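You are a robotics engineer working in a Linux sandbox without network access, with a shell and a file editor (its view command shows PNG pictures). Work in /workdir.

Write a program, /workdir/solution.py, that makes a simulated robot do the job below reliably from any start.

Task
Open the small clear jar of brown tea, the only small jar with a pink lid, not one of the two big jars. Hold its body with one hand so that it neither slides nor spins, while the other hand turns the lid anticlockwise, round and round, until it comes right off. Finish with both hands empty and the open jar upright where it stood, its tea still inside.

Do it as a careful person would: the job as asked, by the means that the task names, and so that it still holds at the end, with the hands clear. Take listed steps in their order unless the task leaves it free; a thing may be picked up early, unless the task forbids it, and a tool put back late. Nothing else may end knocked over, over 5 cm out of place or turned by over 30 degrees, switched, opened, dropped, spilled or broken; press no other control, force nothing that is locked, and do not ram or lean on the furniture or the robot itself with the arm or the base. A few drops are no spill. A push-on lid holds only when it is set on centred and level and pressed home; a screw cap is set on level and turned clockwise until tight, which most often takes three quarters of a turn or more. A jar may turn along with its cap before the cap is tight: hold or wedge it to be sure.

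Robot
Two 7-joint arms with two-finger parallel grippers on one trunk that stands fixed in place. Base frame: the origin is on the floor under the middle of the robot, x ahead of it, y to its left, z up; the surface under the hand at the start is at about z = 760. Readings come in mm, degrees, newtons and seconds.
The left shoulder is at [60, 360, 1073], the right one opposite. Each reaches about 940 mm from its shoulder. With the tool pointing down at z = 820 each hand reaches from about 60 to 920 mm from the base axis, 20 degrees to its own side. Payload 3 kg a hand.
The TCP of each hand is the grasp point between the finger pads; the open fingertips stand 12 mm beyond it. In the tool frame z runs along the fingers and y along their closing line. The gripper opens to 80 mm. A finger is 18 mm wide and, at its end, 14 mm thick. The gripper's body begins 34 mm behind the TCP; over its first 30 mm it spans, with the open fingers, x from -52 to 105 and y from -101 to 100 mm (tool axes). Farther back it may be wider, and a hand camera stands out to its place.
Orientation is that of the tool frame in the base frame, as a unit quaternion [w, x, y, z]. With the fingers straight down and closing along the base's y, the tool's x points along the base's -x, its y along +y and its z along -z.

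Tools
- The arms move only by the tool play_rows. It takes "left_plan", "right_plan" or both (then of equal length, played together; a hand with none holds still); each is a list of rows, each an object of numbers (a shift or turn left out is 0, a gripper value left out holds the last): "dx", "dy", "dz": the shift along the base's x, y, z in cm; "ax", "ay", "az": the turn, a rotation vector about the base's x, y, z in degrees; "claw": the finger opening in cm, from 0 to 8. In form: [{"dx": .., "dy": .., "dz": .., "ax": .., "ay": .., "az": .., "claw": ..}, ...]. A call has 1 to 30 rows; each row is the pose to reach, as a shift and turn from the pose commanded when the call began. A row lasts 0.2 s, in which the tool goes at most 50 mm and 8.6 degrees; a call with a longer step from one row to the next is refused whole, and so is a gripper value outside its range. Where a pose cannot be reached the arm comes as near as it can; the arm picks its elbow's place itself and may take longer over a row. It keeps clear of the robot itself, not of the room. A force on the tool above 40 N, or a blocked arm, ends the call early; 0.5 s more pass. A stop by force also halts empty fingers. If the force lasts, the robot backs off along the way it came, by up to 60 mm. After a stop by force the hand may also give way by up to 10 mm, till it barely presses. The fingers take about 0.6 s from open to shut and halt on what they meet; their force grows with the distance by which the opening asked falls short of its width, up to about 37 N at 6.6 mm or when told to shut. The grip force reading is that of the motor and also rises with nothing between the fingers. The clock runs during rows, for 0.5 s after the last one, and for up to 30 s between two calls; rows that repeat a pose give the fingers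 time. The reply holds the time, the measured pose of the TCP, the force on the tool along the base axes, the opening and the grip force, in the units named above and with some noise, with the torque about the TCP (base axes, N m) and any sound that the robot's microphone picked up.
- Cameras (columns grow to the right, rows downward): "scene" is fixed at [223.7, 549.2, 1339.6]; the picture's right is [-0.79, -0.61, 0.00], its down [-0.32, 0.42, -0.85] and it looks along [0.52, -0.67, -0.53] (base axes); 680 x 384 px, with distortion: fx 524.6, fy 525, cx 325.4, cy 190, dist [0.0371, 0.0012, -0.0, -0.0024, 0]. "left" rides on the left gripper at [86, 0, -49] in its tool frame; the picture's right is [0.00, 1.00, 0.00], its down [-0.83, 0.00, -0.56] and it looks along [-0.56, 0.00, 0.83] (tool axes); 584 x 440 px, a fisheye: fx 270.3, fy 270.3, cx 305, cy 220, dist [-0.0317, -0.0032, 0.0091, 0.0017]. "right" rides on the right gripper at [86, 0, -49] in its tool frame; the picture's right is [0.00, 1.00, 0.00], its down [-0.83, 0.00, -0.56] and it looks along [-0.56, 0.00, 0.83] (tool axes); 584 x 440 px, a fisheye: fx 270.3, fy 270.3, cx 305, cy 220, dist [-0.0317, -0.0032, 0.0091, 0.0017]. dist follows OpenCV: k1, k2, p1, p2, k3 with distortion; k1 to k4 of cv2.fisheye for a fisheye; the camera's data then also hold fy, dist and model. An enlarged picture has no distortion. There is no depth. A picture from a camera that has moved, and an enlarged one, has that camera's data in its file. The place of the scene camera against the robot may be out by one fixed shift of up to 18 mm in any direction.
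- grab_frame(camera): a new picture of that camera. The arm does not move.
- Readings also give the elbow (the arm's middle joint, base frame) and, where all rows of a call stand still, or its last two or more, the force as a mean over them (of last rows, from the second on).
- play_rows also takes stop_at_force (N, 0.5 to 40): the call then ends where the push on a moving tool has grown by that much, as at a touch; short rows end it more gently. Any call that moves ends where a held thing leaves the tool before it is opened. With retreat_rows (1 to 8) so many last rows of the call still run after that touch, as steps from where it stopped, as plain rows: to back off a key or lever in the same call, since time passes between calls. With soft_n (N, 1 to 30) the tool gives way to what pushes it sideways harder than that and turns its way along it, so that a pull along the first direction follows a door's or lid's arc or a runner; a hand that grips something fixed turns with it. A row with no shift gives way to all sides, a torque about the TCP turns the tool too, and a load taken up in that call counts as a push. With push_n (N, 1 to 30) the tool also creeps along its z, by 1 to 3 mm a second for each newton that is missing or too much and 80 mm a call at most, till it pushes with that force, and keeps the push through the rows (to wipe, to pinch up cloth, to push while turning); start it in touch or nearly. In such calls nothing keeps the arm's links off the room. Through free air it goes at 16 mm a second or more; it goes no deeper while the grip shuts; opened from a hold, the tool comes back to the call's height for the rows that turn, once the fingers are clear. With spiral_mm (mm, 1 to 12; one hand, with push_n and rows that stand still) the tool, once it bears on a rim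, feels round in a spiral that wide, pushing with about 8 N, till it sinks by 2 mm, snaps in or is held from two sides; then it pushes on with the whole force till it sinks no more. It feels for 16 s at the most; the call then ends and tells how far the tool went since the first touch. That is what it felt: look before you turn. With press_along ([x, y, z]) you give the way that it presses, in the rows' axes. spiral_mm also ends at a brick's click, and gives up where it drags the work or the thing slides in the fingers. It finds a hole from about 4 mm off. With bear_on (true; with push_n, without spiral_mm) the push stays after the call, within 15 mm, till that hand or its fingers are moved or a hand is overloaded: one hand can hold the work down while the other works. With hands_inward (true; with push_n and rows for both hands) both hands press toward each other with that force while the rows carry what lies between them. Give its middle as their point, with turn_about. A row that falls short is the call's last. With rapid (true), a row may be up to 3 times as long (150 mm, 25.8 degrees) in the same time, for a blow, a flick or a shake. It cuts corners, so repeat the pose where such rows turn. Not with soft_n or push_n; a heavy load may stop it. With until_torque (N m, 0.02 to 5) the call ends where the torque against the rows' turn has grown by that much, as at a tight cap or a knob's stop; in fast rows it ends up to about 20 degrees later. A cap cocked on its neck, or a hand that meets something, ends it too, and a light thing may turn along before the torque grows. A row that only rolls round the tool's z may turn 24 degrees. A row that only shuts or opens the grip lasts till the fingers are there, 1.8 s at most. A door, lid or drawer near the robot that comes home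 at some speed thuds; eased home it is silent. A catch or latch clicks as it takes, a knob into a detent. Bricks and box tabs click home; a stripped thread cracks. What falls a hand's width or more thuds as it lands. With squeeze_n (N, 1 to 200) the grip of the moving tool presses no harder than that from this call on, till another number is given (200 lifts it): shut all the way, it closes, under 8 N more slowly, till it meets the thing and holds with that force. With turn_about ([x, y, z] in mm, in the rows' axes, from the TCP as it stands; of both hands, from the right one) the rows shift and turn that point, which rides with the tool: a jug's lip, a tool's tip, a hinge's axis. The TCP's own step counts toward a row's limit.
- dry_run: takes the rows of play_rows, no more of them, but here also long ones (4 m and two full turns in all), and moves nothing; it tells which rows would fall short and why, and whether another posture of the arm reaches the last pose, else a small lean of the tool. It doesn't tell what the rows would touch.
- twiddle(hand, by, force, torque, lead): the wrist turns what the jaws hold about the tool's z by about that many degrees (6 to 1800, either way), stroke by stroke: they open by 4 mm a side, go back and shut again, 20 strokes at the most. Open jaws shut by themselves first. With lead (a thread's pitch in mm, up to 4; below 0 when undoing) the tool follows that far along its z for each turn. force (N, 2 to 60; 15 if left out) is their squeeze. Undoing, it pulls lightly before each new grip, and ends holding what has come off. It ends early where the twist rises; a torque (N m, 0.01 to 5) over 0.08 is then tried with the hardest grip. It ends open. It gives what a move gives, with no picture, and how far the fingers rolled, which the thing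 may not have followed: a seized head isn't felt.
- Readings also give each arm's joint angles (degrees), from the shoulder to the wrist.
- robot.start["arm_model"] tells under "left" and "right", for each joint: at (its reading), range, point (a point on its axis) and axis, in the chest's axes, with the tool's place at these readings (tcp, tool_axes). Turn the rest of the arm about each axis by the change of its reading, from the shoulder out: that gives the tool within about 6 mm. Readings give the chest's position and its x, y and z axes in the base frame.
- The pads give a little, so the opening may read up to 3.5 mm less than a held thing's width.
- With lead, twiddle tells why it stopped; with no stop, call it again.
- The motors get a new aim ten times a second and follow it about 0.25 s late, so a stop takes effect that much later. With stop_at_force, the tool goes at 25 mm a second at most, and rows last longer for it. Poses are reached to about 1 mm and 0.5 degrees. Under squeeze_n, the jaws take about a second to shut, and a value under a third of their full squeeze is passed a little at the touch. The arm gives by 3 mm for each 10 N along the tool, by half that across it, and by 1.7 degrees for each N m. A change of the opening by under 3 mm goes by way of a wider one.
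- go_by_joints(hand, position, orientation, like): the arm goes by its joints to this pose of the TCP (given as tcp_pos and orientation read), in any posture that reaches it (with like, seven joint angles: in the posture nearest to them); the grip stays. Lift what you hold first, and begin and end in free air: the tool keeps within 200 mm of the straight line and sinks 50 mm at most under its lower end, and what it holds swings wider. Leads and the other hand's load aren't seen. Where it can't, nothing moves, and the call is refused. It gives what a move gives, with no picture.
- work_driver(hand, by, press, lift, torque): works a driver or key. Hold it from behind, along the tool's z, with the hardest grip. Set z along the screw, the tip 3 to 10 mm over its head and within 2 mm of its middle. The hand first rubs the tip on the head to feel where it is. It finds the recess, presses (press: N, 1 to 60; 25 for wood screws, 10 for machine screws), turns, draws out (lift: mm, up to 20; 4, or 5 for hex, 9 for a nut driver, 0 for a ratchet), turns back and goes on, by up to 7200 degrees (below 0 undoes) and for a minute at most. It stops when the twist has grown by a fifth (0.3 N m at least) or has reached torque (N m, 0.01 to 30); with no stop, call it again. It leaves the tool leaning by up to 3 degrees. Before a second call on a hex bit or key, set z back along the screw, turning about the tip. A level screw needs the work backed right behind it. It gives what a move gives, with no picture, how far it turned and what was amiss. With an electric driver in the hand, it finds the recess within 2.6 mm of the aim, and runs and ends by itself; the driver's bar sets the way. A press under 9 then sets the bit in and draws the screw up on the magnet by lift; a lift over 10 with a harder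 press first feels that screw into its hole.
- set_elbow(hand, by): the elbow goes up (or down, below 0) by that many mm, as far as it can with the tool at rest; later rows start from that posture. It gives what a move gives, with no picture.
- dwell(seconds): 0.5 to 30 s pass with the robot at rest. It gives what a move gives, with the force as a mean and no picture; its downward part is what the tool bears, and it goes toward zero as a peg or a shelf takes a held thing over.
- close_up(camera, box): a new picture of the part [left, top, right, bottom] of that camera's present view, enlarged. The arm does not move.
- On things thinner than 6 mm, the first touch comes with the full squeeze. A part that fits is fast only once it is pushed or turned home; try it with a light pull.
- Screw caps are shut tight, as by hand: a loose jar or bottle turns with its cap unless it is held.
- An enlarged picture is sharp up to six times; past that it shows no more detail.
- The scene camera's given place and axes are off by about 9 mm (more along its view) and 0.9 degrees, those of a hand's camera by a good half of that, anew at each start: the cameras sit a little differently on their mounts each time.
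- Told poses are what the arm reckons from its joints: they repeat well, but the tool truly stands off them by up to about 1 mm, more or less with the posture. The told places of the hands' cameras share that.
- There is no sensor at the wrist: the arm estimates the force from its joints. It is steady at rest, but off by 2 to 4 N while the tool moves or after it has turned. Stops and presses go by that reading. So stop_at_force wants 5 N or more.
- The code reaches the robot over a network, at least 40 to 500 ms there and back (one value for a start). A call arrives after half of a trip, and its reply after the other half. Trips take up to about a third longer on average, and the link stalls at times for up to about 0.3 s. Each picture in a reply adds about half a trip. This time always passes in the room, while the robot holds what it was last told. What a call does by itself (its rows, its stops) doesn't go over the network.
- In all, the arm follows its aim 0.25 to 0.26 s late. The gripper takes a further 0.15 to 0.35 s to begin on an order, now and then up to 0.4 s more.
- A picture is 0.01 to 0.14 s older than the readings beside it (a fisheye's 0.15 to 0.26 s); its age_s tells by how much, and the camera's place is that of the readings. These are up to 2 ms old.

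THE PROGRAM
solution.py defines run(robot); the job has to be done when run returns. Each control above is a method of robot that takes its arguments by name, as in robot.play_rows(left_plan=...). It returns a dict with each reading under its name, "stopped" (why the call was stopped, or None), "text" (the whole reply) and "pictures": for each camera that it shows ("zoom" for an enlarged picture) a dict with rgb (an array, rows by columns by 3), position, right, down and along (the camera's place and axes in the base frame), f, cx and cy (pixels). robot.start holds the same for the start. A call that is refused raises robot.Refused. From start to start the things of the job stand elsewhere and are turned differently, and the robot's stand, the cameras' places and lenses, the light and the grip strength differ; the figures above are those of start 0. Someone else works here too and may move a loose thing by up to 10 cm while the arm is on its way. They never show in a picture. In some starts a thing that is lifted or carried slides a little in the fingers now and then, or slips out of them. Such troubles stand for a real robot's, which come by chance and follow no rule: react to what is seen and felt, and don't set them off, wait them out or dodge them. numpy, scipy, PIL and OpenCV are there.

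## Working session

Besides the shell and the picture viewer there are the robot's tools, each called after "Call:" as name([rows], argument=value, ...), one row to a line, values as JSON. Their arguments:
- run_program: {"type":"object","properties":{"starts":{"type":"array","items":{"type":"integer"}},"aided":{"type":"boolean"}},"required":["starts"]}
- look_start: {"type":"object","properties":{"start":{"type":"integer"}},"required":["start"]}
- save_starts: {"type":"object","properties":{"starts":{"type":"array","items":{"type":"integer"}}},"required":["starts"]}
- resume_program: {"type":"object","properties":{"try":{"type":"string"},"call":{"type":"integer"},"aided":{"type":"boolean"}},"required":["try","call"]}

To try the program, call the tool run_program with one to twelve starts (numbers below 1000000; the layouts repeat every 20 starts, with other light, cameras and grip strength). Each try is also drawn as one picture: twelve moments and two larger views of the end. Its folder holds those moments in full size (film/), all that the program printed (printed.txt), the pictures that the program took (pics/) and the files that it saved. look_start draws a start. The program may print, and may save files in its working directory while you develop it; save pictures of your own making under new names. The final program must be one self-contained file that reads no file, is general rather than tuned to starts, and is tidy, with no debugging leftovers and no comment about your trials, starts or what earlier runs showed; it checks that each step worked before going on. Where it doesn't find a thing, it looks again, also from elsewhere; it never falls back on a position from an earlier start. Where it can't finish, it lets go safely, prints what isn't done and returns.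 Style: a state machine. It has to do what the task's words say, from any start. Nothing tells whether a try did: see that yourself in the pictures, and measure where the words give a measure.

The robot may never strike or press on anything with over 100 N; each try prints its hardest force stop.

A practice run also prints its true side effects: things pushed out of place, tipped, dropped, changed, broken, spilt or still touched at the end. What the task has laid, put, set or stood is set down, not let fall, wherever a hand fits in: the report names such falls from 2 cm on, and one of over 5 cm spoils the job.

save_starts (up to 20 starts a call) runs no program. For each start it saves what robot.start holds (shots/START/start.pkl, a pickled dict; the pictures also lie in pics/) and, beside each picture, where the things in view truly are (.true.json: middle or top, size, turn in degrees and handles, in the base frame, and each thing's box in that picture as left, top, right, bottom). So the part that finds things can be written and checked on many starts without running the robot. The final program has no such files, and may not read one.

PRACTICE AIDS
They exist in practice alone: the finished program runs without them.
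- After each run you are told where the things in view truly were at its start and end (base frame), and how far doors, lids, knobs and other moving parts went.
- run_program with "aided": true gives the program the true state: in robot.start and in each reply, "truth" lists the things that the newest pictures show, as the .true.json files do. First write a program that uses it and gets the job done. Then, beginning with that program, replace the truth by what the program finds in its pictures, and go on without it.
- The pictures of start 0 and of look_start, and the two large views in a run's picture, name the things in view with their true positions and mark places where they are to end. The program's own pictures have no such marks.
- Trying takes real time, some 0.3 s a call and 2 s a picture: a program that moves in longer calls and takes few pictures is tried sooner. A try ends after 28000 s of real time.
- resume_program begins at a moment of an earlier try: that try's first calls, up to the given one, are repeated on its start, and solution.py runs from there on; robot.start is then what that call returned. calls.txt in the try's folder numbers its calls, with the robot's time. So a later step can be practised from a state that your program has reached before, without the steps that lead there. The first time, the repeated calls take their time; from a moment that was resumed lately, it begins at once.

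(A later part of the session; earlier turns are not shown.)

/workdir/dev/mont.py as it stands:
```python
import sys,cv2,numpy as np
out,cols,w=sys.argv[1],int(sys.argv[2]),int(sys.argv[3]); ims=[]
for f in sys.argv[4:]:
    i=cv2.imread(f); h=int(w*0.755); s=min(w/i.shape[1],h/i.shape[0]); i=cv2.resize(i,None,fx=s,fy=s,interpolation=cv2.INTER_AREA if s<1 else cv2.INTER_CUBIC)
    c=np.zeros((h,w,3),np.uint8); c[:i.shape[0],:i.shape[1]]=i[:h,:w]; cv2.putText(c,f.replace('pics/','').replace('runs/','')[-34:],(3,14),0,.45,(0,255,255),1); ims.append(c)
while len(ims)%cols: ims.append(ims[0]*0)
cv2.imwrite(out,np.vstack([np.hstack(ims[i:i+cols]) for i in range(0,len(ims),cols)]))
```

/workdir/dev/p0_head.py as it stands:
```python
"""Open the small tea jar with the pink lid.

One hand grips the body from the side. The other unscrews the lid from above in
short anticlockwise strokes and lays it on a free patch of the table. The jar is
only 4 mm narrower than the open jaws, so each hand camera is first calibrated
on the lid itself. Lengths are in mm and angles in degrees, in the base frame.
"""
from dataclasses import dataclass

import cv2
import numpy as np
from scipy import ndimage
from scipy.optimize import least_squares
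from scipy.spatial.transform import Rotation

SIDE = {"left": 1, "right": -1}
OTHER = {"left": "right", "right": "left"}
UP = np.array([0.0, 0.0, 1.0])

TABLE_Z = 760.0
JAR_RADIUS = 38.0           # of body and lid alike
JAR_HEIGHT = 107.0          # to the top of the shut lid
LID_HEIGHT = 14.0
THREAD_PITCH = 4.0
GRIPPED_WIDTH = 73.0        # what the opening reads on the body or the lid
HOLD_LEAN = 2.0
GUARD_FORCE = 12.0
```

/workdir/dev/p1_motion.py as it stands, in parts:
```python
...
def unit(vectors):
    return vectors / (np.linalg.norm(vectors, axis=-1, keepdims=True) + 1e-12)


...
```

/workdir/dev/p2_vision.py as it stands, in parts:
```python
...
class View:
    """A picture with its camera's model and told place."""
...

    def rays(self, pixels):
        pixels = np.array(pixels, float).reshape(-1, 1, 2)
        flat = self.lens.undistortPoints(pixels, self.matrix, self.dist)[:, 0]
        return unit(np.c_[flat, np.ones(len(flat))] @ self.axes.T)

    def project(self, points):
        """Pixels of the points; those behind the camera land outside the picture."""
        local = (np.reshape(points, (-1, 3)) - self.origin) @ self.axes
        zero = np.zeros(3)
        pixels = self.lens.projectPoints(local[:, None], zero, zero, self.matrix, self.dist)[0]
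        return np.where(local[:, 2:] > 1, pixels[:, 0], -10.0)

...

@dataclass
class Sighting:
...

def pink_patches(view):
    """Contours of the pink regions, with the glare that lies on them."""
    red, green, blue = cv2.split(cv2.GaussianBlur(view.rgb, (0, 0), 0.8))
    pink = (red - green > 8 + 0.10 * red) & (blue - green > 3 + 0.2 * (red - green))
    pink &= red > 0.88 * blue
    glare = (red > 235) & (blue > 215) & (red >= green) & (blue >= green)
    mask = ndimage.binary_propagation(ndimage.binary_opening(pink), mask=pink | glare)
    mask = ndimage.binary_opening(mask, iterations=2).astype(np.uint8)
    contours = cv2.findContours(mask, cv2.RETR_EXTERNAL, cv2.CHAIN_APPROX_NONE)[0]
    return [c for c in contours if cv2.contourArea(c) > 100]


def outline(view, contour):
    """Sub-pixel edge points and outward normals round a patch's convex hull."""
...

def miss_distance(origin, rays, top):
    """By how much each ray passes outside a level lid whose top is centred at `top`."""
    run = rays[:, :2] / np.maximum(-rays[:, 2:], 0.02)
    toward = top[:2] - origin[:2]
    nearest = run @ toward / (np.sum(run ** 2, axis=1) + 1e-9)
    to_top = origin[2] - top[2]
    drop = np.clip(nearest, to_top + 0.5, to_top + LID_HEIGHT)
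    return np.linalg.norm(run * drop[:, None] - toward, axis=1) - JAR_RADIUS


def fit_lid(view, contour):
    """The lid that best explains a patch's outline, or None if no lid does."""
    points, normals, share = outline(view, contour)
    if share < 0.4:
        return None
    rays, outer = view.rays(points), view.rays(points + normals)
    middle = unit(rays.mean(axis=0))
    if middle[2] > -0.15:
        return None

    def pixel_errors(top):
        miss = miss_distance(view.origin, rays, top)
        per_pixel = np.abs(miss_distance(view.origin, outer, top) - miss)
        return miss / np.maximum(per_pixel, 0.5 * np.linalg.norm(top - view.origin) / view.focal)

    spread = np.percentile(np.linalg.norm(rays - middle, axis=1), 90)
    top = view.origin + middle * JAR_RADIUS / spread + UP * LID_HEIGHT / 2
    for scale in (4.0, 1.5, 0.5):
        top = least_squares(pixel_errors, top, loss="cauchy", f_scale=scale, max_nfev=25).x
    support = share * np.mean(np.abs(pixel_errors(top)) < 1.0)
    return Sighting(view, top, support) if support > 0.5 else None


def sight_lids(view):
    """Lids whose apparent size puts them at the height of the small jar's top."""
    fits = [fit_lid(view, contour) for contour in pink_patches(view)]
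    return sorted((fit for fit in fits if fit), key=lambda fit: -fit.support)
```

Call:
run_program(starts=[9,10,13,6,12,18], aided=true)

```text
start 9: the program ran to its end; ended at 58 s after 33 calls; force stops 0; side effects: none; picture: runs/006_start9/film.png
truly, at the start (base frame, mm): filled brown tea jar middle [643.0, 222.0, 812.0], turned -117.0 degrees; small screw lid middle [643.0, 222.0, 860.0], turned -117.0 degrees; small screw lid middle [710.0, -90.0, 767.0], turned -90.0 degrees; tongs middle [561.0, 305.0, 775.0], turned -90.0 degrees; dial middle [550.0, -250.0, 808.0], turned to 0.0 degrees (shut 0.0, open 355.0); open packing jar middle [775.0, -165.0, 812.0], turned -75.0 degrees; kitchen timer middle [550.0, -250.0, 777.0], turned -90.0 degrees; syrup pump middle [953.0, -80.0, 924.0], slid to -0.0 (shut 0.0, open 13.0); scale tare button middle [871.0, 86.0, 777.0], slid to -0.0 (shut 0.0, open 2.0); stalk end middle [702.0, 348.0, 761.0], turned 60.0 degrees
truly, at the end (base frame, mm): filled brown tea jar middle [643.0, 222.0, 812.0], turned -117.0 degrees; small screw lid middle [643.0, 222.0, 860.0], turned -117.0 degrees; tongs middle [561.0, 305.0, 775.0], turned -90.0 degrees; stalk end middle [702.0, 348.0, 761.0], turned 60.0 degrees; leaf crumb middle [722.0, 410.0, 761.0], turned -40.0 degrees; scale tare button middle [871.0, 86.0, 777.0], slid to -0.0 (shut 0.0, open 2.0); scale power button middle [893.0, 86.0, 777.0], slid to -0.0 (shut 0.0, open 2.0); stalk tray middle [916.0, 315.0, 782.0], turned -90.0 degrees; small screw lid middle [710.0, -90.0, 767.0], turned -90.0 degrees; stalk end middle [689.0, 542.0, 761.0], turned -55.0 degrees; kitchen scale middle [959.0, 100.0, 770.0], turned -90.0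 degrees; filter bag pack middle [981.0, 112.0, 797.0]; weighing tub middle [983.0, 112.0, 803.0], turned -92.0 degrees; open packing jar middle [775.0, -165.0, 812.0], turned -75.0 degrees; leaf crumb middle [708.0, 620.0, 761.0], turned 10.0 degrees; herb tray middle [891.0, 544.0, 782.0], turned -90.0 degrees
truly, parts that move: dial turns from 0 (shut) to 355 (open) degrees: 0 at the start, 0 to 0 on the way, 0 at the end; syrup pump slides from 0 (shut) to 13 (open) mm: -0 at the start, -0 to -0 on the way, -0 at the end; scale tare button slides from 0 (shut) to 2 (open) mm: -0 at the start, -0 to -0 on the way, -0 at the end; scale power button slides from 0 (shut) to 2 (open) mm: -0 at the start, -0 to -0 on the way, -0 at the end
high right 49.9 [643. 222. 812.] [64.6, 33.8, -8.5, 96.2, -114.6, 60.9, -41.5]
mid right 51.6 [643. 222. 812.] [64.8, 44.8, -8.0, 93.5, -116.5, 64.8, -33.5]
low right 56.3 [643. 222. 812.] [64.6, 56.6, -7.6, 87.1, -117.1, 67.5, -28.4]
near right 57.5 [643. 222. 812.] [62.7, 59.0, -8.1, 82.5, -117.7, 65.2, -29.6]

start 10: the program ran to its end; ended at 58 s after 33 calls; force stops 0; side effects: none; picture: runs/006_start10/film.png
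truly, at the start (base frame, mm): filled brown tea jar middle [747.0, 44.0, 812.0], turned 77.0 degrees; tongs middle [611.0, 255.0, 775.0], turned -90.0 degrees; dial middle [600.0, -300.0, 808.0], turned to 0.0 degrees (shut 0.0, open 355.0); kitchen timer middle [600.0, -300.0, 777.0], turned -90.0 degrees; small screw lid middle [747.0, 44.0, 860.0], turned 77.0 degrees; small screw lid middle [760.0, -140.0, 767.0], turned -90.0 degrees; open packing jar middle [825.0, -215.0, 812.0], turned -75.0 degrees; stalk tray middle [966.0, 265.0, 782.0], turned -90.0 degrees
truly, at the end (base frame, mm): filled brown tea jar middle [747.0, 44.0, 812.0], turned 77.0 degrees; small screw lid middle [747.0, 44.0, 860.0], turned 77.0 degrees; small screw lid middle [760.0, -140.0, 767.0], turned -90.0 degrees; scale tare button middle [921.0, 36.0, 777.0], slid to -0.0 (shut 0.0, open 2.0); scale power button middle [943.0, 36.0, 777.0], slid to -0.0 (shut 0.0, open 2.0); tongs middle [611.0, 255.0, 775.0], turned -90.0 degrees; stalk end middle [752.0, 298.0, 761.0], turned 60.0 degrees; open packing jar middle [825.0, -215.0, 812.0], turned -75.0 degrees; kitchen scale middle [1009.0, 50.0, 770.0], turned -90.0 degrees; filter bag pack middle [1031.0, 62.0, 797.0]; weighing tub middle [1033.0, 62.0, 803.0], turned -92.0 degrees; leaf crumb middle [772.0, 360.0, 761.0], turned -40.0 degrees; syrup pump middle [1003.0, -130.0, 924.0], slid to -0.0 (shut 0.0, open 13.0); stalk tray middle [966.0, 265.0, 782.0], turned -90.0 degrees; syrup bottle middle [1020.0, -130.0, 826.0], turned -90.0 degrees; dial middle [600.0, -300.0, 808.0], turned to 0.0 degrees (shut 0.0, open 355.0)
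truly, parts that move: dial turns from 0 (shut) to 355 (open) degrees: 0 at the start, 0 to 0 on the way, 0 at the end; scale tare button slides from 0 (shut) to 2 (open) mm: -0 at the start, -0 to -0 on the way, -0 at the end; syrup pump slides from 0 (shut) to 13 (open) mm: -0 at the start, -0 to -0 on the way, -0 at the end; scale power button slides from 0 (shut) to 2 (open) mm: -0 at the start, -0 to -0 on the way, -0 at the end
high right 50.3 [747.  44. 812.] [50.3, 24.6, -12.6, 109.6, -135.2, 52.1, -26.5]
mid right 52.0 [747.  44. 812.] [49.9, 36.1, -11.1, 108.1, -137.2, 59.6, -18.6]
low right 56.8 [747.  44. 812.] [49.4, 48.4, -9.8, 102.8, -137.4, 64.8, -13.6]
near right 57.9 [747.  44. 812.] [47.8, 50.9, -10.1, 97.8, -138.1, 62.3, -14.4]

start 13: the program ran to its end; ended at 55 s after 33 calls; force stops 0; side effects: none; picture: runs/006_start13/film.png
truly, at the start (base frame, mm): filled brown tea jar middle [431.0, 94.0, 812.0], turned -130.0 degrees; small screw lid middle [710.0, -140.0, 767.0], turned -90.0 degrees; open packing jar middle [775.0, -215.0, 812.0], turned -75.0 degrees; dial middle [550.0, -300.0, 808.0], turned to 0.0 degrees (shut 0.0, open 355.0); kitchen timer middle [550.0, -300.0, 777.0], turned -90.0 degrees; small screw lid middle [431.0, 94.0, 860.0], turned -130.0 degrees; syrup pump middle [953.0, -130.0, 924.0], slid to -0.0 (shut 0.0, open 13.0); tongs middle [561.0, 255.0, 775.0], turned -90.0 degrees; wide funnel middle [890.0, -285.0, 798.0], turned -90.0 degrees; syrup bottle middle [970.0, -130.0, 826.0], turned -90.0 degrees; tea scoop middle [795.0, -400.0, 777.0], turned -8.0 degrees; small screw lid middle [1015.0, -250.0, 860.0], turned -75.0 degrees; kitchen scale middle [959.0, 50.0, 770.0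], turned -90.0 degrees; empty capped jar middle [1015.0, -250.0, 812.0], turned -75.0 degrees; filter bag pack middle [981.0, 62.0, 797.0]; weighing tub middle [983.0, 62.0, 803.0], turned -92.0 degrees
truly, at the end (base frame, mm): filled brown tea jar middle [431.0, 94.0, 812.0], turned -130.0 degrees; small screw lid middle [431.0, 94.0, 860.0], turned -130.0 degrees; tongs middle [561.0, 255.0, 775.0], turned -90.0 degrees; stalk end middle [702.0, 298.0, 761.0], turned 60.0 degrees; small screw lid middle [710.0, -140.0, 767.0], turned -90.0 degrees; dial middle [550.0, -300.0, 808.0], turned to 0.0 degrees (shut 0.0, open 355.0); kitchen timer middle [550.0, -300.0, 777.0], turned -90.0 degrees
truly, parts that move: dial turns from 0 (shut) to 355 (open) degrees: 0 at the start, 0 to 0 on the way, 0 at the end; syrup pump slides from 0 (shut) to 13 (open) mm: -0 at the start, -0 to -0 on the way, -0 at the end
high right 47.3 [431.  94. 812.] [67.1, 4.4, 8.2, 140.3, -107.6, 81.0, -33.8]
mid right 49.0 [431.  94. 812.] [67.3, 20.2, 8.7, 137.5, -110.1, 87.1, -22.1]
low right 53.7 [431.  94. 812.] [68.2, 35.8, 8.0, 131.1, -111.4, 91.6, -14.1]
near right 54.7 [431.  94. 812.] [66.7, 36.3, 6.5, 129.5, -113.9, 89.8, -14.6]

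start 6: the program ran to its end; ended at 68 s after 33 calls; force stops 0; side effects: none; picture: runs/006_start6/film.png
truly, at the start (base frame, mm): filled brown tea jar middle [509.0, -194.0, 812.0], turned -11.0 degrees; small screw lid middle [509.0, -194.0, 860.0], turned -11.0 degrees; tongs middle [611.0, 255.0, 775.0], turned -90.0 degrees; dial middle [600.0, -300.0, 808.0], turned to 0.0 degrees (shut 0.0, open 355.0); kitchen timer middle [600.0, -300.0, 777.0], turned -90.0 degrees; small screw lid middle [760.0, -140.0, 767.0], turned -90.0 degrees
truly, at the end (base frame, mm): filled brown tea jar middle [509.0, -194.0, 812.0], turned -11.0 degrees; small screw lid middle [509.0, -194.0, 860.0], turned -11.0 degrees; dial middle [600.0, -300.0, 808.0], turned to 0.0 degrees (shut 0.0, open 355.0); kitchen timer middle [600.0, -300.0, 777.0], turned -90.0 degrees; small screw lid middle [760.0, -140.0, 767.0], turned -90.0 degrees; open packing jar middle [825.0, -215.0, 812.0], turned -75.0 degrees; tea scoop middle [845.0, -400.0, 777.0], turned -8.0 degrees
truly, parts that move: dial turns from 0 (shut) to 355 (open) degrees: 0 at the start, 0 to 0 on the way, 0 at the end
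high left 57.4 [ 509. -194.  812.] [72.1, 20.6, -3.2, 117.0, -110.3, 73.5, -38.5]
mid left 59.8 [ 509. -194.  812.] [72.1, 33.2, -2.6, 114.1, -111.9, 77.5, -29.5]
low left 65.3 [ 509. -194.  812.] [72.2, 46.1, -2.2, 108.1, -112.4, 80.3, -23.2]
near left 67.1 [ 509. -194.  812.] [70.6, 47.4, -3.2, 105.5, -113.9, 78.3, -23.7]

start 12: the program ran to its end; ended at 59 s after 33 calls; force stops 0; side effects: none; picture: runs/006_start12/film.png
truly, at the start (base frame, mm): filled brown tea jar middle [624.0, 121.0, 812.0], turned 159.0 degrees; open packing jar middle [725.0, -165.0, 812.0], turned -75.0 degrees; small screw lid middle [660.0, -90.0, 767.0], turned -90.0 degrees; tongs middle [511.0, 305.0, 775.0], turned -90.0 degrees; dial middle [500.0, -250.0, 808.0], turned to 0.0 degrees (shut 0.0, open 355.0); small screw lid middle [624.0, 121.0, 860.0], turned 159.0 degrees; kitchen timer middle [500.0, -250.0, 777.0], turned -90.0 degrees; syrup pump middle [903.0, -80.0, 924.0], slid to -0.0 (shut 0.0, open 13.0); wide funnel middle [840.0, -235.0, 798.0], turned -90.0 degrees; tea scoop middle [745.0, -350.0, 777.0], turned -8.0 degrees; stalk end middle [639.0, 541.0, 761.0], turned -55.0 degrees; syrup bottle middle [920.0, -80.0, 826.0], turned -90.0 degrees; small screw lid middle [965.0, -200.0, 860.0], turned -75.0 degrees; empty capped jar middle [965.0, -200.0, 812.0], turned -75.0 degrees; stalk tray middle [866.0, 314.0, 782.0], turned -90.0 degrees; kitchen scale middle [909.0, 100.0, 770.0], turned -90.0 degrees
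truly, at the end (base frame, mm): filled brown tea jar middle [624.0, 121.0, 812.0], turned 159.0 degrees; small screw lid middle [624.0, 121.0, 860.0], turned 159.0 degrees; tongs middle [511.0, 305.0, 775.0], turned -90.0 degrees; small screw lid middle [660.0, -90.0, 767.0], turned -90.0 degrees; scale tare button middle [821.0, 85.0, 777.0], slid to -0.0 (shut 0.0, open 2.0); stalk end middle [652.0, 348.0, 761.0], turned 60.0 degrees; scale power button middle [843.0, 85.0, 777.0], slid to -0.0 (shut 0.0, open 2.0); leaf crumb middle [672.0, 410.0, 761.0], turned -40.0 degrees; open packing jar middle [725.0, -165.0, 812.0], turned -75.0 degrees; kitchen scale middle [909.0, 100.0, 770.0], turned -90.0 degrees; filter bag pack middle [931.0, 112.0, 797.0]; stalk tray middle [866.0, 314.0, 782.0], turned -90.0 degrees; weighing tub middle [933.0, 112.0, 803.0], turned -92.0 degrees; dial middle [500.0, -250.0, 808.0], turned to 0.0 degrees (shut 0.0, open 355.0); syrup pump middle [903.0, -80.0, 924.0], slid to -0.0 (shut 0.0, open 13.0); kitchen timer middle [500.0, -250.0, 777.0], turned -90.0 degrees
truly, parts that move: dial turns from 0 (shut) to 355 (open) degrees: 0 at the start, 0 to 0 on the way, 0 at the end; syrup pump slides from 0 (shut) to 13 (open) mm: -0 at the start, -0 to -0 on the way, -0 at the end; scale tare button slides from 0 (shut) to 2 (open) mm: -0 at the start, -0 to -0 on the way, -0 at the end; scale power button slides from 0 (shut) to 2 (open) mm: -0 at the start, -0 to -0 on the way, -0 at the end
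high right 50.7 [624. 121. 812.] [60.8, 19.7, -7.2, 117.8, -122.7, 63.8, -33.3]
mid right 52.5 [624. 121. 812.] [60.7, 32.1, -6.2, 115.5, -124.5, 69.5, -24.3]
low right 57.3 [624. 121. 812.] [61.9, 45.1, -6.7, 109.8, -124.4, 73.2, -17.7]
near right 58.5 [624. 121. 812.] [60.2, 47.0, -7.5, 106.0, -125.7, 70.9, -18.4]

start 18: the program ran to its end; ended at 59 s after 33 calls; force stops 0; side effects: none; picture: runs/006_start18/film.png
truly, at the start (base frame, mm): filled brown tea jar middle [453.0, -158.0, 812.0], turned 18.0 degrees; small screw lid middle [660.0, -90.0, 767.0], turned -90.0 degrees; syrup pump middle [903.0, -80.0, 924.0], slid to -0.0 (shut 0.0, open 13.0); scale tare button middle [821.0, 86.0, 777.0], slid to -0.0 (shut 0.0, open 2.0); open packing jar middle [725.0, -165.0, 812.0], turned -75.0 degrees; scale power button middle [843.0, 86.0, 777.0], slid to -0.0 (shut 0.0, open 2.0); dial middle [500.0, -250.0, 808.0], turned to 0.0 degrees (shut 0.0, open 355.0); small screw lid middle [453.0, -158.0, 860.0], turned 18.0 degrees; kitchen timer middle [500.0, -250.0, 777.0], turned -90.0 degrees; syrup bottle middle [920.0, -80.0, 826.0], turned -90.0 degrees; filter bag pack middle [931.0, 112.0, 797.0]; weighing tub middle [933.0, 112.0, 803.0], turned -92.0 degrees; kitchen scale middle [909.0, 100.0, 770.0], turned -90.0 degrees; wide funnel middle [840.0, -235.0, 798.0], turned -90.0 degrees; tongs middle [511.0, 305.0, 775.0], turned -90.0 degrees; small screw lid middle [965.0, -200.0, 860.0], turned -75.0 degrees
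truly, at the end (base frame, mm): filled brown tea jar middle [453.0, -158.0, 812.0], turned 18.0 degrees; small screw lid middle [453.0, -158.0, 860.0], turned 18.0 degrees; dial middle [500.0, -250.0, 808.0], turned to 0.0 degrees (shut 0.0, open 355.0); kitchen timer middle [500.0, -250.0, 777.0], turned -90.0 degrees; small screw lid middle [660.0, -90.0, 767.0], turned -90.0 degrees; open packing jar middle [725.0, -165.0, 812.0], turned -75.0 degrees; tea scoop middle [745.0, -350.0, 777.0], turned -8.0 degrees; wide funnel middle [840.0, -235.0, 798.0], turned -90.0 degrees
truly, parts that move: syrup pump slides from 0 (shut) to 13 (open) mm: -0 at the start, -0 to -0 on the way, -0 at the end; scale tare button slides from 0 (shut) to 2 (open) mm: -0 at the start, -0 to -0 on the way, -0 at the end; scale power button slides from 0 (shut) to 2 (open) mm: -0 at the start, -0 to -0 on the way, -0 at the end; dial turns from 0 (shut) to 355 (open) degrees: 0 at the start, 0 to 0 on the way, 0 at the end
high left 51.1 [ 453. -158.  812.] [72.5, 13.4, 1.8, 127.9, -108.2, 79.0, -36.5]
mid left 53.1 [ 453. -158.  812.] [74.7, 27.2, 0.1, 124.8, -109.1, 82.5, -26.3]
low left 57.9 [ 453. -158.  812.] [74.9, 41.1, 0.5, 118.7, -109.6, 85.5, -19.1]
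near left 59.2 [ 453. -158.  812.] [73.3, 41.9, -0.8, 116.8, -111.6, 83.5, -19.4]
```

```bash
cd /workdir; ls runs/006_start9; python3 dev/mont.py /tmp/m.jpg 5 380 $(ls runs/006_start9/pics/*t.png | grep -v 000_); cd dev; cat > load.py <<'E'
import json,glob,os,time
for f in ('p0_head.py','p1_motion.py','p2_vision.py','p3_plan.py'):
    if os.path.exists(f): exec(open(f).read())
np.set_printoptions(precision=1,suppress=True,linewidth=200)
def pic(f):
    p=json.load(open(f[:-3]+'json')); p['rgb']=cv2.imread(f)[:,:,::-1]; return p
def load(run):
    log=json.load(open(run+'/log.json')); fs=[f for f in sorted(glob.glob(run+'/pics/*t.png')) if '000_' not in f]
    assert len(fs)==len(log)
    for l,f in zip(log,fs): l['pic']=pic(f); l['file']=f; l['R']=np.array(l['R']); l['tcp']=np.array(l['tcp'])
    return log
RUNS=['../runs/005_start1']+sorted(glob.glob('../runs/006_*'))
E
cat > t4.py <<'E'
exec(open('load.py').read())
# shape of the lid from a joint fit per run (holder hand only)
for run in RUNS:
    log=load(run); h=log[-1]['hand']; D=[]
    for l in log:
        if l['hand']!=h or l['tag']=='survey': continue
        v=View(l['pic']); c=max(pink_patches(v),key=cv2.contourArea); p,n,_=outline(v,c); D.append((l,v,v.rays(p),v.rays(p+n)))
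    def md(o,r,top,R,H,bev):
        run_=r[:,:2]/-r[:,2:]; t=top[:2]-o[:2]; ne=run_@t/np.sum(run_**2,1); tt=o[2]-top[2]
        a=np.linalg.norm(run_*np.clip(ne,tt+bev,tt+H)[:,None]-t,axis=1)-R
        return np.minimum(a,np.linalg.norm(run_*tt-t,axis=1)-R+bev)
    def res(x):
        out=[]
        for l,v,r,ro in D:
            Q=Rotation.from_rotvec(l['R']@np.radians(x[6:9])).as_matrix(); o=v.origin+l['R']@x[3:6]; top=np.r_[l['jar'][:2],867]+x[:3]
            a=md(o,r@Q.T,top,*x[10:13]); b=md(o,ro@Q.T,top,*x[10:13]); out.append(a/np.maximum(abs(b-a),.1)-x[9])
        return np.r_[np.concatenate(out),x[2]*.3]
    x=np.r_[np.zeros(10),38,14,1]
    for sc in(10,2,.4): s=least_squares(res,x,loss='cauchy',f_scale=sc); x=s.x
    print(run,'L',x[:3],'d',x[3:6],'w',x[6:9],'bias %.2f R %.2f H %.2f bev %.2f'%tuple(x[9:]),'mad %.2f'%np.median(abs(s.fun)))
E
python3 t4.py
```

```text
calls.txt
film
film.png
log.json
pics
printed.txt
solution.py
../runs/005_start1 L [0.1 0.  0.1] d [ 11.1   2.1 -10. ] w [-0.1 -0.8 -0.3] bias -0.07 R 37.20 H 13.75 bev -0.02 mad 0.26
../runs/006_start10 L [ 0.6 -1.1  0.4] d [ 2.8 -2.5 -6.5] w [ 0.1 -0.3  0.5] bias 0.03 R 37.42 H 14.94 bev 1.79 mad 0.21
../runs/006_start12 L [ 0.5 -0.1  0.6] d [ 6.3 -5.3 -8. ] w [-0.8  0.  -0.1] bias -0.31 R 37.67 H 14.70 bev 1.34 mad 0.21
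../runs/006_start13 L [ 0.7 -0.4 -0.4] d [ 4.5 -2.5 -0.5] w [-0.6 -0.2 -0.1] bias 0.39 R 36.55 H 13.91 bev 1.21 mad 0.32
../runs/006_start18 L [-0.3 -0.3  0.8] d [-2.8 -4.7 -3.7] w [-0.1  0.1 -0.5] bias 0.26 R 37.18 H 14.23 bev 1.52 mad 0.25
../runs/006_start6 L [ 0.3 -0.5  1.5] d [-3.5 -6.4  2.3] w [ 0.1 -0.3  0. ] bias -0.75 R 37.94 H 15.20 bev 1.87 mad 0.29
../runs/006_start9 L [ 0.5  0.9 -0.6] d [-6.5  4.6 -7.1] w [-0.4  0.2 -0.2] bias 0.11 R 37.52 H 14.74 bev 1.59 mad 0.21
```

View /tmp/m.jpg

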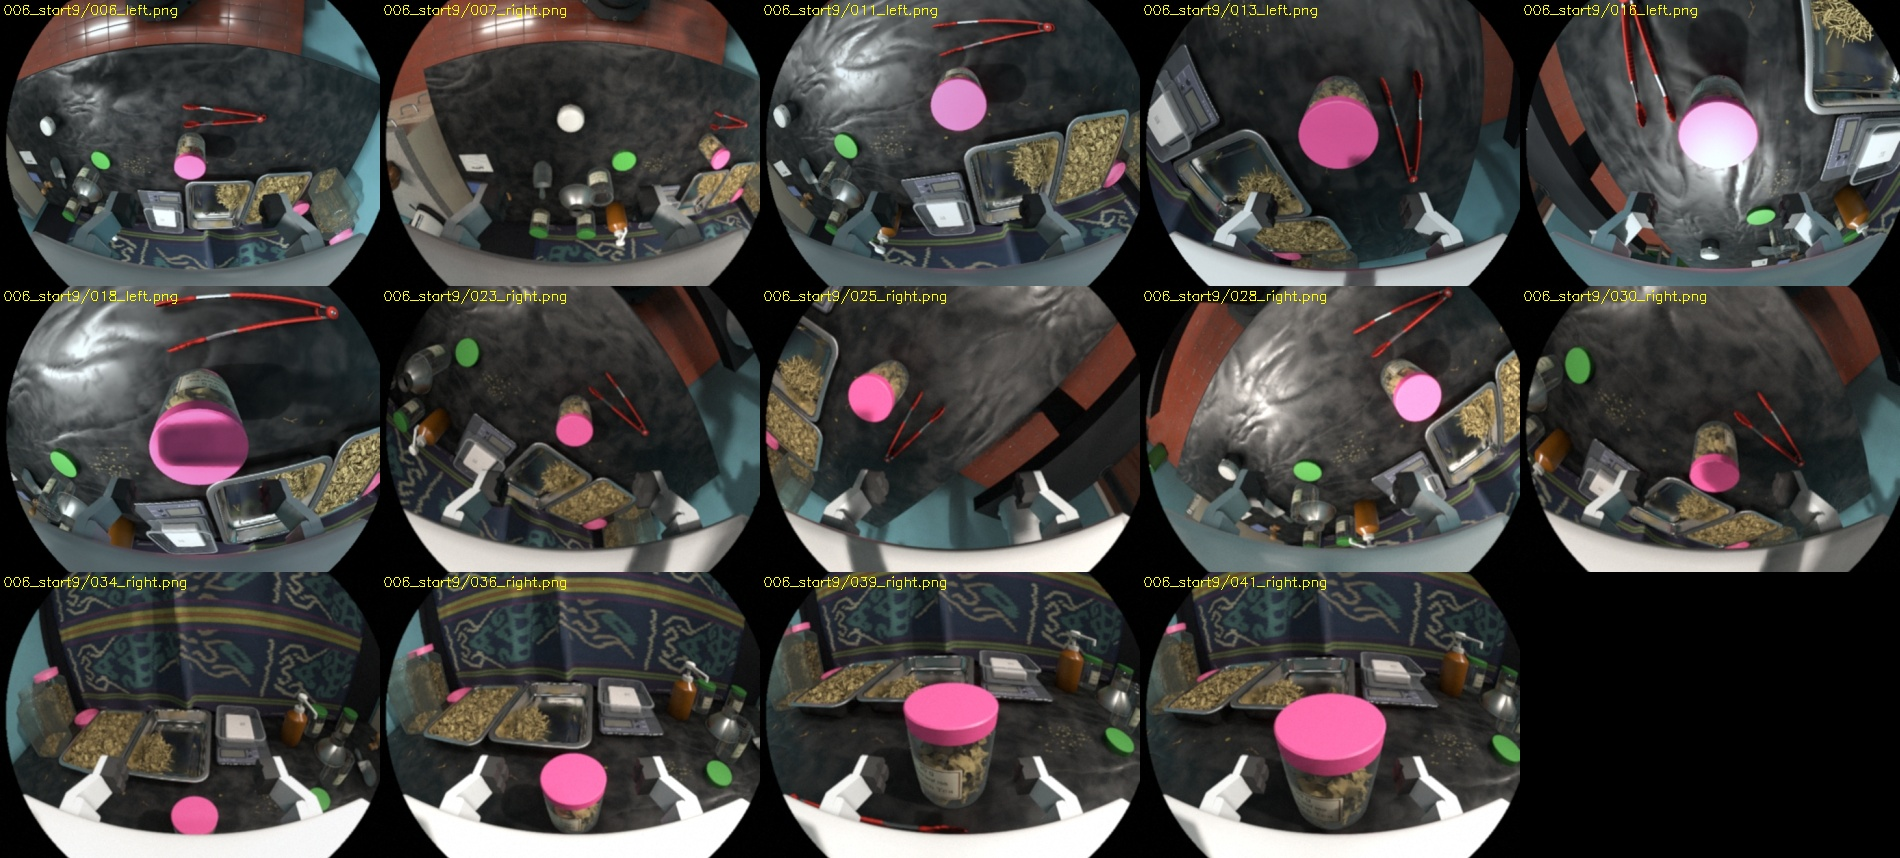

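```bash
cd /workdir/dev; python3 - <<'E'
s=open('p2_vision.py').read()
s=s[:s.index('def miss_distance')]
a=s.index('@dataclass'); b=s.index('def pink_patches')
s=s[:a]+s[b:]
s+='''def miss_distance(origin, rays, top):
    """By how much each ray passes outside a level lid whose top is centred at `top`."""
    run = rays[:, :2] / np.maximum(-rays[:, 2:], 0.02)
    toward, to_top = top[:2] - origin[:2], origin[2] - top[2]
    nearest = run @ toward / (np.sum(run ** 2, axis=1) + 1e-9)
    drop = np.clip(nearest, to_top + LID_BEVEL, to_top + LID_HEIGHT)
    wall = np.linalg.norm(run * drop[:, None] - toward, axis=1)
    face = np.linalg.norm(run * to_top - toward, axis=1) + LID_BEVEL
    return np.minimum(wall, face) - JAR_RADIUS


class Sighting:
    """A pink patch, and where a level lid of the small jar's size would have that outline."""

    def __init__(self, view, contour):
        self.origin, self.focal = view.origin, view.focal
        points, normals, self.share = outline(view, contour)
        self.top, self.support = None, 0.0
        if self.share < 0.4:
            return
        self.rays, self.outer_rays = view.rays(points), view.rays(points + normals)
        middle = unit(self.rays.mean(axis=0))
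        if middle[2] > -0.15:
            return
        spread = np.percentile(np.linalg.norm(self.rays - middle, axis=1), 90)
        guess = self.origin + middle * JAR_RADIUS / spread + UP * LID_HEIGHT / 2
        self.top = robust_fit(self.pixel_errors, guess)
        self.support = self.confirmed(self.pixel_errors(self.top))

    def pixel_errors(self, top, shift=0.0, rotation=np.eye(3)):
        """Misfit of the outline, were the camera shifted and turned by so much."""
        origin = self.origin + shift
        miss = miss_distance(origin, self.rays @ rotation.T, top)
        per_pixel = np.abs(miss_distance(origin, self.outer_rays @ rotation.T, top) - miss)
        return miss / np.maximum(per_pixel, 0.5 * np.linalg.norm(top - origin) / self.focal)

    def confirmed(self, errors):
        """The share of the whole outline that fits."""
        return self.share * np.mean(np.abs(errors) < 1.3)


def robust_fit(errors, guess):
    for scale in (8.0, 2.0, 0.5):
        guess = least_squares(errors, guess, loss="cauchy", f_scale=scale, max_nfev=30).x
    return guess


def sight_lids(view, height, tolerance):
    """The lids in view whose apparent size puts their top at that height, best first."""
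    sightings = [Sighting(view, contour) for contour in pink_patches(view)]
    fitting = [s for s in sightings
               if s.support > 0.45 and abs(s.top[2] - TABLE_Z - height) < tolerance]
    return sorted(fitting, key=lambda s: -s.support)


def agreed_jar(views):
    """Where several views see the small jar's lid, or None.

    A big lid taken for a small one seems to be elsewhere from each viewpoint.
    """
    sightings = [s for view in views for s in sight_lids(view, JAR_HEIGHT, 35)]
    pairs = [(a.support + b.support, (a.top + b.top) / 2)
             for a in sightings for b in sightings
             if np.linalg.norm(a.origin - b.origin) > 200
             and np.linalg.norm((a.top - b.top)[:2]) < 35]
    return max(pairs, key=lambda pair: pair[0])[1] if pairs else None


def mount_error(mount, tool):
    """A camera's shift and turn on its hand (six numbers, tool axes), in base axes."""
    return tool @ mount[:3], Rotation.from_rotvec(tool @ np.radians(mount[3:])).as_matrix()


def fit_mount(sightings, tools):
    """The mount error and lid top that explain all sightings, or None if they disagree."""
    def outline_errors(unknowns):
        top, mount, swell = unknowns[:3], unknowns[3:9], unknowns[9]
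        return [sighting.pixel_errors(top, *mount_error(mount, tool)) - swell
                for sighting, tool in zip(sightings, tools)]

    def errors(unknowns):
        expected = np.r_[TABLE_Z + JAR_HEIGHT, np.zeros(7)]
        spread = np.array([1.0, 6.0, 6.0, 6.0, 0.4, 0.4, 0.4, 0.3])
        # Repeated and scaled down, the priors stay clear of the loss's outlier range.
        priors = np.tile((unknowns[2:] - expected) / spread / 10, 100)
        return np.concatenate([*outline_errors(unknowns), priors])

    top = np.mean([sighting.top for sighting in sightings], axis=0)
    unknowns = robust_fit(errors, np.r_[top, np.zeros(7)])
    if all(sighting.confirmed(misfit) > 0.6 * sighting.support
           for sighting, misfit in zip(sightings, outline_errors(unknowns))):
        return unknowns[3:9], unknowns[:3]
    return None
'''
s=s.replace('''    def rays(self, pixels):''','''    def corrected(self, shift, rotation):
        view = copy.copy(self)
        view.origin, view.axes = self.origin + shift, rotation @ self.axes
        return view

    def rays(self, pixels):''')
open('p2_vision.py','w').write(s)
s=open('p0_head.py').read()
s=s.replace('JAR_RADIUS = 38.0','JAR_RADIUS = 37.5').replace('LID_HEIGHT = 14.0','LID_HEIGHT = 14.5\nLID_BEVEL = 1.5').replace('from dataclasses','import copy\nfrom dataclasses')
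open('p0_head.py','w').write(s)
E
cat > t5.py <<'E'
exec(open('load.py').read())
import pickle
for run in RUNS:
    log=load(run); T=np.r_[log[-1]['jar'][:2],867]
    print(run,agreed_jar([View(l['pic']) for l in log[:2]])-T)
    for h in SIDE:
        L=[l for l in log if l['hand']==h and l['tag']=='cal']; t0=time.time()
        S=[sight_lids(View(l['pic']),107,35)[0] for l in L]
        r=fit_mount(S,[l['R'] for l in L]); m,top=r
        print('  ',h,m,top-T,'%.1fs'%(time.time()-t0),end=' || ')
        for l in log:
            if l['hand']==h and l['tag']!='survey':
                s=sight_lids(View(l['pic']).corrected(*mount_error(m,l['R'])),107,35)
                print(l['tag'][0],*['%s%.2f'%(x.top-T,x.support) for x in s[:1]],end=' ')
        print()
E
python3 t5.py
```

```text
../runs/005_start1 [ 2.8 -4.3 -4.3]
   left [10.6  2.2 -9.  -0.2 -0.5 -0. ] [ 0.1 -0.1 -0.3] 0.2s || c [ 0.5  0.  -1.6]0.80 c [ 0.6 -0.2 -0.8]0.97 c [-0.  -1.4 -3. ]0.76 c [-0.6 -0.3 -1. ]0.97 h [ 4.9  0.8 -2.8]0.86 m [2.4 0.5 1. ]0.89 l [1.9 0.3 1. ]1.00 n [1.7 0.1 0.8]0.99 
   right [-1.3  7.1  2.5  0.2 -0.  -0. ] [ 1.2 -0.2  0.1] 0.2s || c [ 4.4 -1.6 -5.5]0.77 c [ 1.3 -0.3  0. ]0.98 c [ 1.3 -0.  -0.4]1.00 c [ 1.  -0.2 -0.3]0.97 
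../runs/006_start10 [  3.   -1.9 -13.7]
   left [ 3.8  5.1 -8.9 -0.2 -0.2 -0. ] [ 0.4  0.5 -0.2] 0.2s || c [ 1.8 -0.1 -3.4]0.76 c [ 1.4  1.1 -2.4]0.93 c [ 0.5 -0.6 -2.6]0.82 c [ 2.2 -0.3 -2. ]0.96 
   right [ 1.4 -4.4 -5.4 -0.2 -0.1  0. ] [-0.3 -0.9 -0.1] 0.2s || c [ 0.5 -0.6 -1.6]0.90 c [ 0.3  0.6 -2.6]0.99 c [ 0.7 -1.  -1.8]0.97 c [ 1.   0.1 -1.3]0.96 h [ 3.4 -2.  -1.1]0.82 m [ 2.1 -1.1 -0.5]0.97 l [ 1.5 -0.6 -0.4]1.00 n [ 1.6  0.1 -0.3]0.99 
../runs/006_start12 [ 1.6  0.2 -5. ]
   left [-0.6 -2.  -1.4 -0.1  0.   0. ] [-0.1 -0.3 -0.1] 0.3s || c [ 0.2 -0.3 -0.6]0.77 c [-0.1 -0.2 -0.2]1.00 c [-0.1 -0.1  0.3]0.62 c [-0.  -0.2 -0.2]0.93 
   right [ 6.5 -5.3 -7.4 -0.8  0.   0.1] [ 0.7 -0.2 -0.2] 0.2s || c [ 0.7 -0.5  0.2]0.98 c [ 0.4  0.1 -0.5]0.97 c [ 0.6  0.1 -0. ]0.89 c [ 0.7 -0.4 -0.1]0.90 h [ 1.9  0.8 -1.3]0.79 m [1.1 0.2 0.8]0.94 l [ 0.9 -0.   0.9]0.99 n [0.9 0.2 0.8]0.97 
../runs/006_start13 [-0.8 -0.5 -3.1]
   left [-2.8  2.3  5.3 -0.1 -0.6 -0. ] [-0.9 -0.1  0.1] 0.2s || c [ 0.4 -1.3 -3.7]0.77 c [-0.6  0.4 -1.1]0.96 c [-1.2 -0.4 -1. ]0.82 c [-0.4 -0.5 -0.6]1.00 
   right [ 6.5 -2.9 -1.2 -0.7 -0.5  0. ] [ 0.8 -0.9 -0. ] 0.2s || c [ 1.7 -0.1 -2.6]0.88 c [ 0.  -0.6 -1.5]0.94 c [ 1.1 -1.2 -1.2]0.89 c [ 1.2 -0.4 -0.5]0.99 h [  5.4   1.  -10.7]0.89 m [ 0.2  0.1 -1.6]0.94 l [ 2.   0.2 -0.6]0.99 n [ 1.7  0.6 -0.1]0.97 
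../runs/006_start18 [ 1.1  0.7 -2.8]
   left [-2.8 -4.2 -3.6 -0.1  0.3  0. ] [-0.3 -0.4 -0.1] 0.1s || c [ 1.9 -3.  -5.3]0.87 c [-0.3 -0.3 -0.2]0.94 c [-0.4 -0.5 -0.6]0.93 c [-0.2 -0.5 -0.1]0.97 h [1.4 1.4 0.3]0.83 m [0.6 0.8 0.9]0.93 l [ 0.6 -0.4  1.1]0.99 n [ 0.3 -0.3  0.8]0.98 
   right [ 6.9  1.2  0.9 -0.2  0.2 -0. ] [0.6 0.2 0. ] 0.2s || c [ 0.9  0.3 -0.9]0.86 c [ 0.3  0.7 -1. ]0.93 c [ 0.9 -0.3 -0.9]0.86 c [ 0.7  0.3 -0.1]0.99 
../runs/006_start6 [-0.   0.7 -3.2]
   left [-4.6 -5.8  3.1  0.3  0.1  0. ] [ 0.3 -0.1  0.1] 0.2s || c [ 3.8 -3.5 -7.9]0.86 c [ 0.6  0.1 -0.8]0.91 c [-0.4 -0.8 -1.6]0.84 c [ 0.7 -0.6 -0.5]0.97 h [ 8.  -1.9 -8.6]0.82 m [ 1.9 -1.1  0.9]0.96 l [ 1.1 -1.   1.1]0.98 n [ 0.9 -0.9  0.8]0.99 
   right [ 2.7  0.9 -5.3 -0.1  0.1  0. ] [ 0.4 -0.7 -0.2] 0.1s || c [ 0.6 -0.8 -0.6]0.89 c [ 0.3 -0.5 -0.5]0.96 c [ 0.6 -1.  -0.8]0.92 c [ 0.5 -0.7 -0.3]0.99 
../runs/006_start9 [-4.3 -8.8 -4.2]
   left [ 2.2 -0.5 -2.6 -0.2 -0.3  0. ] [-0.2 -0.5 -0.1] 0.3s || c [ 0.7 -0.6 -2.3]0.76 c [-0.1 -0.3 -0.6]0.97 c [-0.5 -1.1 -1.1]0.74 c [ 0.2 -0.5 -0.5]0.89 
   right [-6.2  6.  -7.  -0.2  0.1 -0. ] [ 0.4  0.8 -0.2] 0.2s || c [-0.   0.1  1.2]0.93 c [0.1 0.2 0.7]1.00 c [0.1 0.9 0.3]0.92 c [-0.2 -0.   0.7]0.98 h [ 0.1  0.6 -0.4]0.78 m [-0.2  0.2 -0.1]0.97 l [-0.1  0.2 -0.4]0.99 n [ 0.6 -0.2 -0.4]0.99 
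```

```bash
cd /workdir/dev; cat > p3_plan.py <<'E'


# ------------------------------------------------------------------ seeing what is in the way

class TableMap:
    """Where the table top is and how high things stand on it, carved from hand views."""

    CELL = 5.0
    CORNER = np.array([150.0, -650.0])
    SHAPE = (180, 260)
    LEVELS = (5, 15, 25, 35, 50, 65, 80, 95, 110)

    def __init__(self, shots):
        """shots: for each picture, its corrected view and its hand's position and axes."""
        self.xy = self.CORNER + self.CELL * np.stack(np.indices(self.SHAPE), axis=-1)
        layers = [(view.origin, *self.lay_flat(view, position, axes))
                  for view, position, axes in shots]
        seen = sum(visible.astype(int) for _, visible, _ in layers)
        bare = sum((visible & ~marked).astype(int) for _, visible, marked in layers)
        self.table = self.table_outline((bare >= 1) & (bare >= 0.3 * seen))
        self.height = np.where(self.table & (seen == 0), float(self.LEVELS[-1]), 0.0)
        for level in self.LEVELS:
            self.height[self.filled_at(level, layers)] = level + 10

    def lay_flat(self, view, position, axes):
        """Which cells of the table plane a view sees, and which don't look like bare table."""
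        points = np.dstack([self.xy, np.full(self.SHAPE, TABLE_Z)])
        pixels = view.project(points).reshape(*self.SHAPE, 2)
        rays = unit(points - view.origin)
        visible = np.all((pixels > 2) & (pixels < np.array(view.rgb.shape[1::-1]) - 3), axis=2)
        visible &= (rays @ view.axes[:, 2] > 0.5) & (rays[..., 2] < -0.35)
        eye, rays = (view.origin - position) @ axes, rays @ axes
        at_fingers = eye + rays * eye[0] / np.maximum(-rays[..., :1], 1e-3)
        across, along = np.abs(at_fingers[..., 1]), at_fingers[..., 2]
        visible &= (along > -22) & ~((along < 26) & (across > 28) & (across < 80))

        colours = view.colours(pixels)
        colours /= np.median(colours[visible], axis=0) + 1
        bright, dim = colours.max(axis=2), colours.min(axis=2)
        tinted = (bright - dim > 0.35 * bright + 0.1) & (colours[..., 2] < 0.85 * bright)
        pale = dim > 1.5 * ndimage.median_filter(dim, 25) + 0.3
        return visible, ndimage.binary_dilation(tinted | pale)

    @staticmethod
    def table_outline(bare):
        labels, _ = ndimage.label(ndimage.binary_opening(bare, iterations=3))
        largest = labels == 1 + np.argmax(np.bincount(labels.ravel(), minlength=2)[1:])
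        table = np.zeros(bare.shape, np.uint8)
        if largest.any():
            cv2.fillConvexPoly(table, cv2.convexHull(cv2.findNonZero(largest.astype(np.uint8))), 1)
        return table > 0

    def filled_at(self, level, layers):
        """The cells at that height through which hardly any view sees bare table."""
        seen, blocked = np.zeros(self.SHAPE), np.zeros(self.SHAPE)
        for origin, visible, marked in layers:
            stretch = (origin[2] - TABLE_Z) / (origin[2] - TABLE_Z - level)
            ground = origin[:2] + (self.xy - origin[:2]) * stretch
            counts = self.lookup(visible & self.table, ground)
            seen += counts
            blocked += counts & self.lookup(marked, ground)
        return self.table & (seen >= 2) & (blocked >= 0.75 * seen)

    def lookup(self, grid, points):
        index = np.moveaxis((points[..., :2] - self.CORNER) / self.CELL, -1, 0)
        return ndimage.map_coordinates(grid, index, order=0)
E
cat > t6.py <<'E'
exec(open('load.py').read())
import pickle
out=[]
for run in RUNS:
    log=load(run); shots=[]
    for h in SIDE:
        L=[l for l in log if l['hand']==h and l['tag']=='cal']
        m,top=fit_mount([sight_lids(View(l['pic']),107,35)[0] for l in L],[l['R'] for l in L])
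        shots+=[(View(l['pic']).corrected(*mount_error(m,l['R'])),l['tcp'],l['R']) for l in log if l['hand']==h and l['tag'] in('cal','survey')]
    t0=time.time(); M=TableMap(shots); print(time.time()-t0)
    im=cv2.applyColorMap((M.height*2).astype(np.uint8),cv2.COLORMAP_JET); im[M.height==0]=60; im[~M.table]=0
    im=cv2.resize(im,None,fx=2.4,fy=2.4,interpolation=0)
    for t in {str(t['centre']):t for l in log for t in l['truth'] if 'size' in t and t['size'][2]>5}.values():
        a=np.radians(t.get('yaw',0)); B=np.array([[1,1],[1,-1],[-1,-1],[-1,1]])*np.array(t['size'][:2])/2@np.array([[np.cos(a),np.sin(a)],[-np.sin(a),np.cos(a)]])+t['centre'][:2]
        cv2.polylines(im,[(((B-M.CORNER)/M.CELL+.5)*2.4)[:,::-1].astype(np.int32)],True,(255,255,255),1)
    out.append(im[::-1,::-1])
while len(out)%3: out.append(out[0]*0)
cv2.imwrite('/tmp/m.png',np.vstack([np.hstack(out[i:i+3]) for i in range(0,len(out),3)]))
E
python3 t6.py
```

```text
2.4326794147491455
2.4158999919891357
2.4042882919311523
2.5288562774658203
2.380688190460205
2.4389593601226807
2.3859572410583496
```

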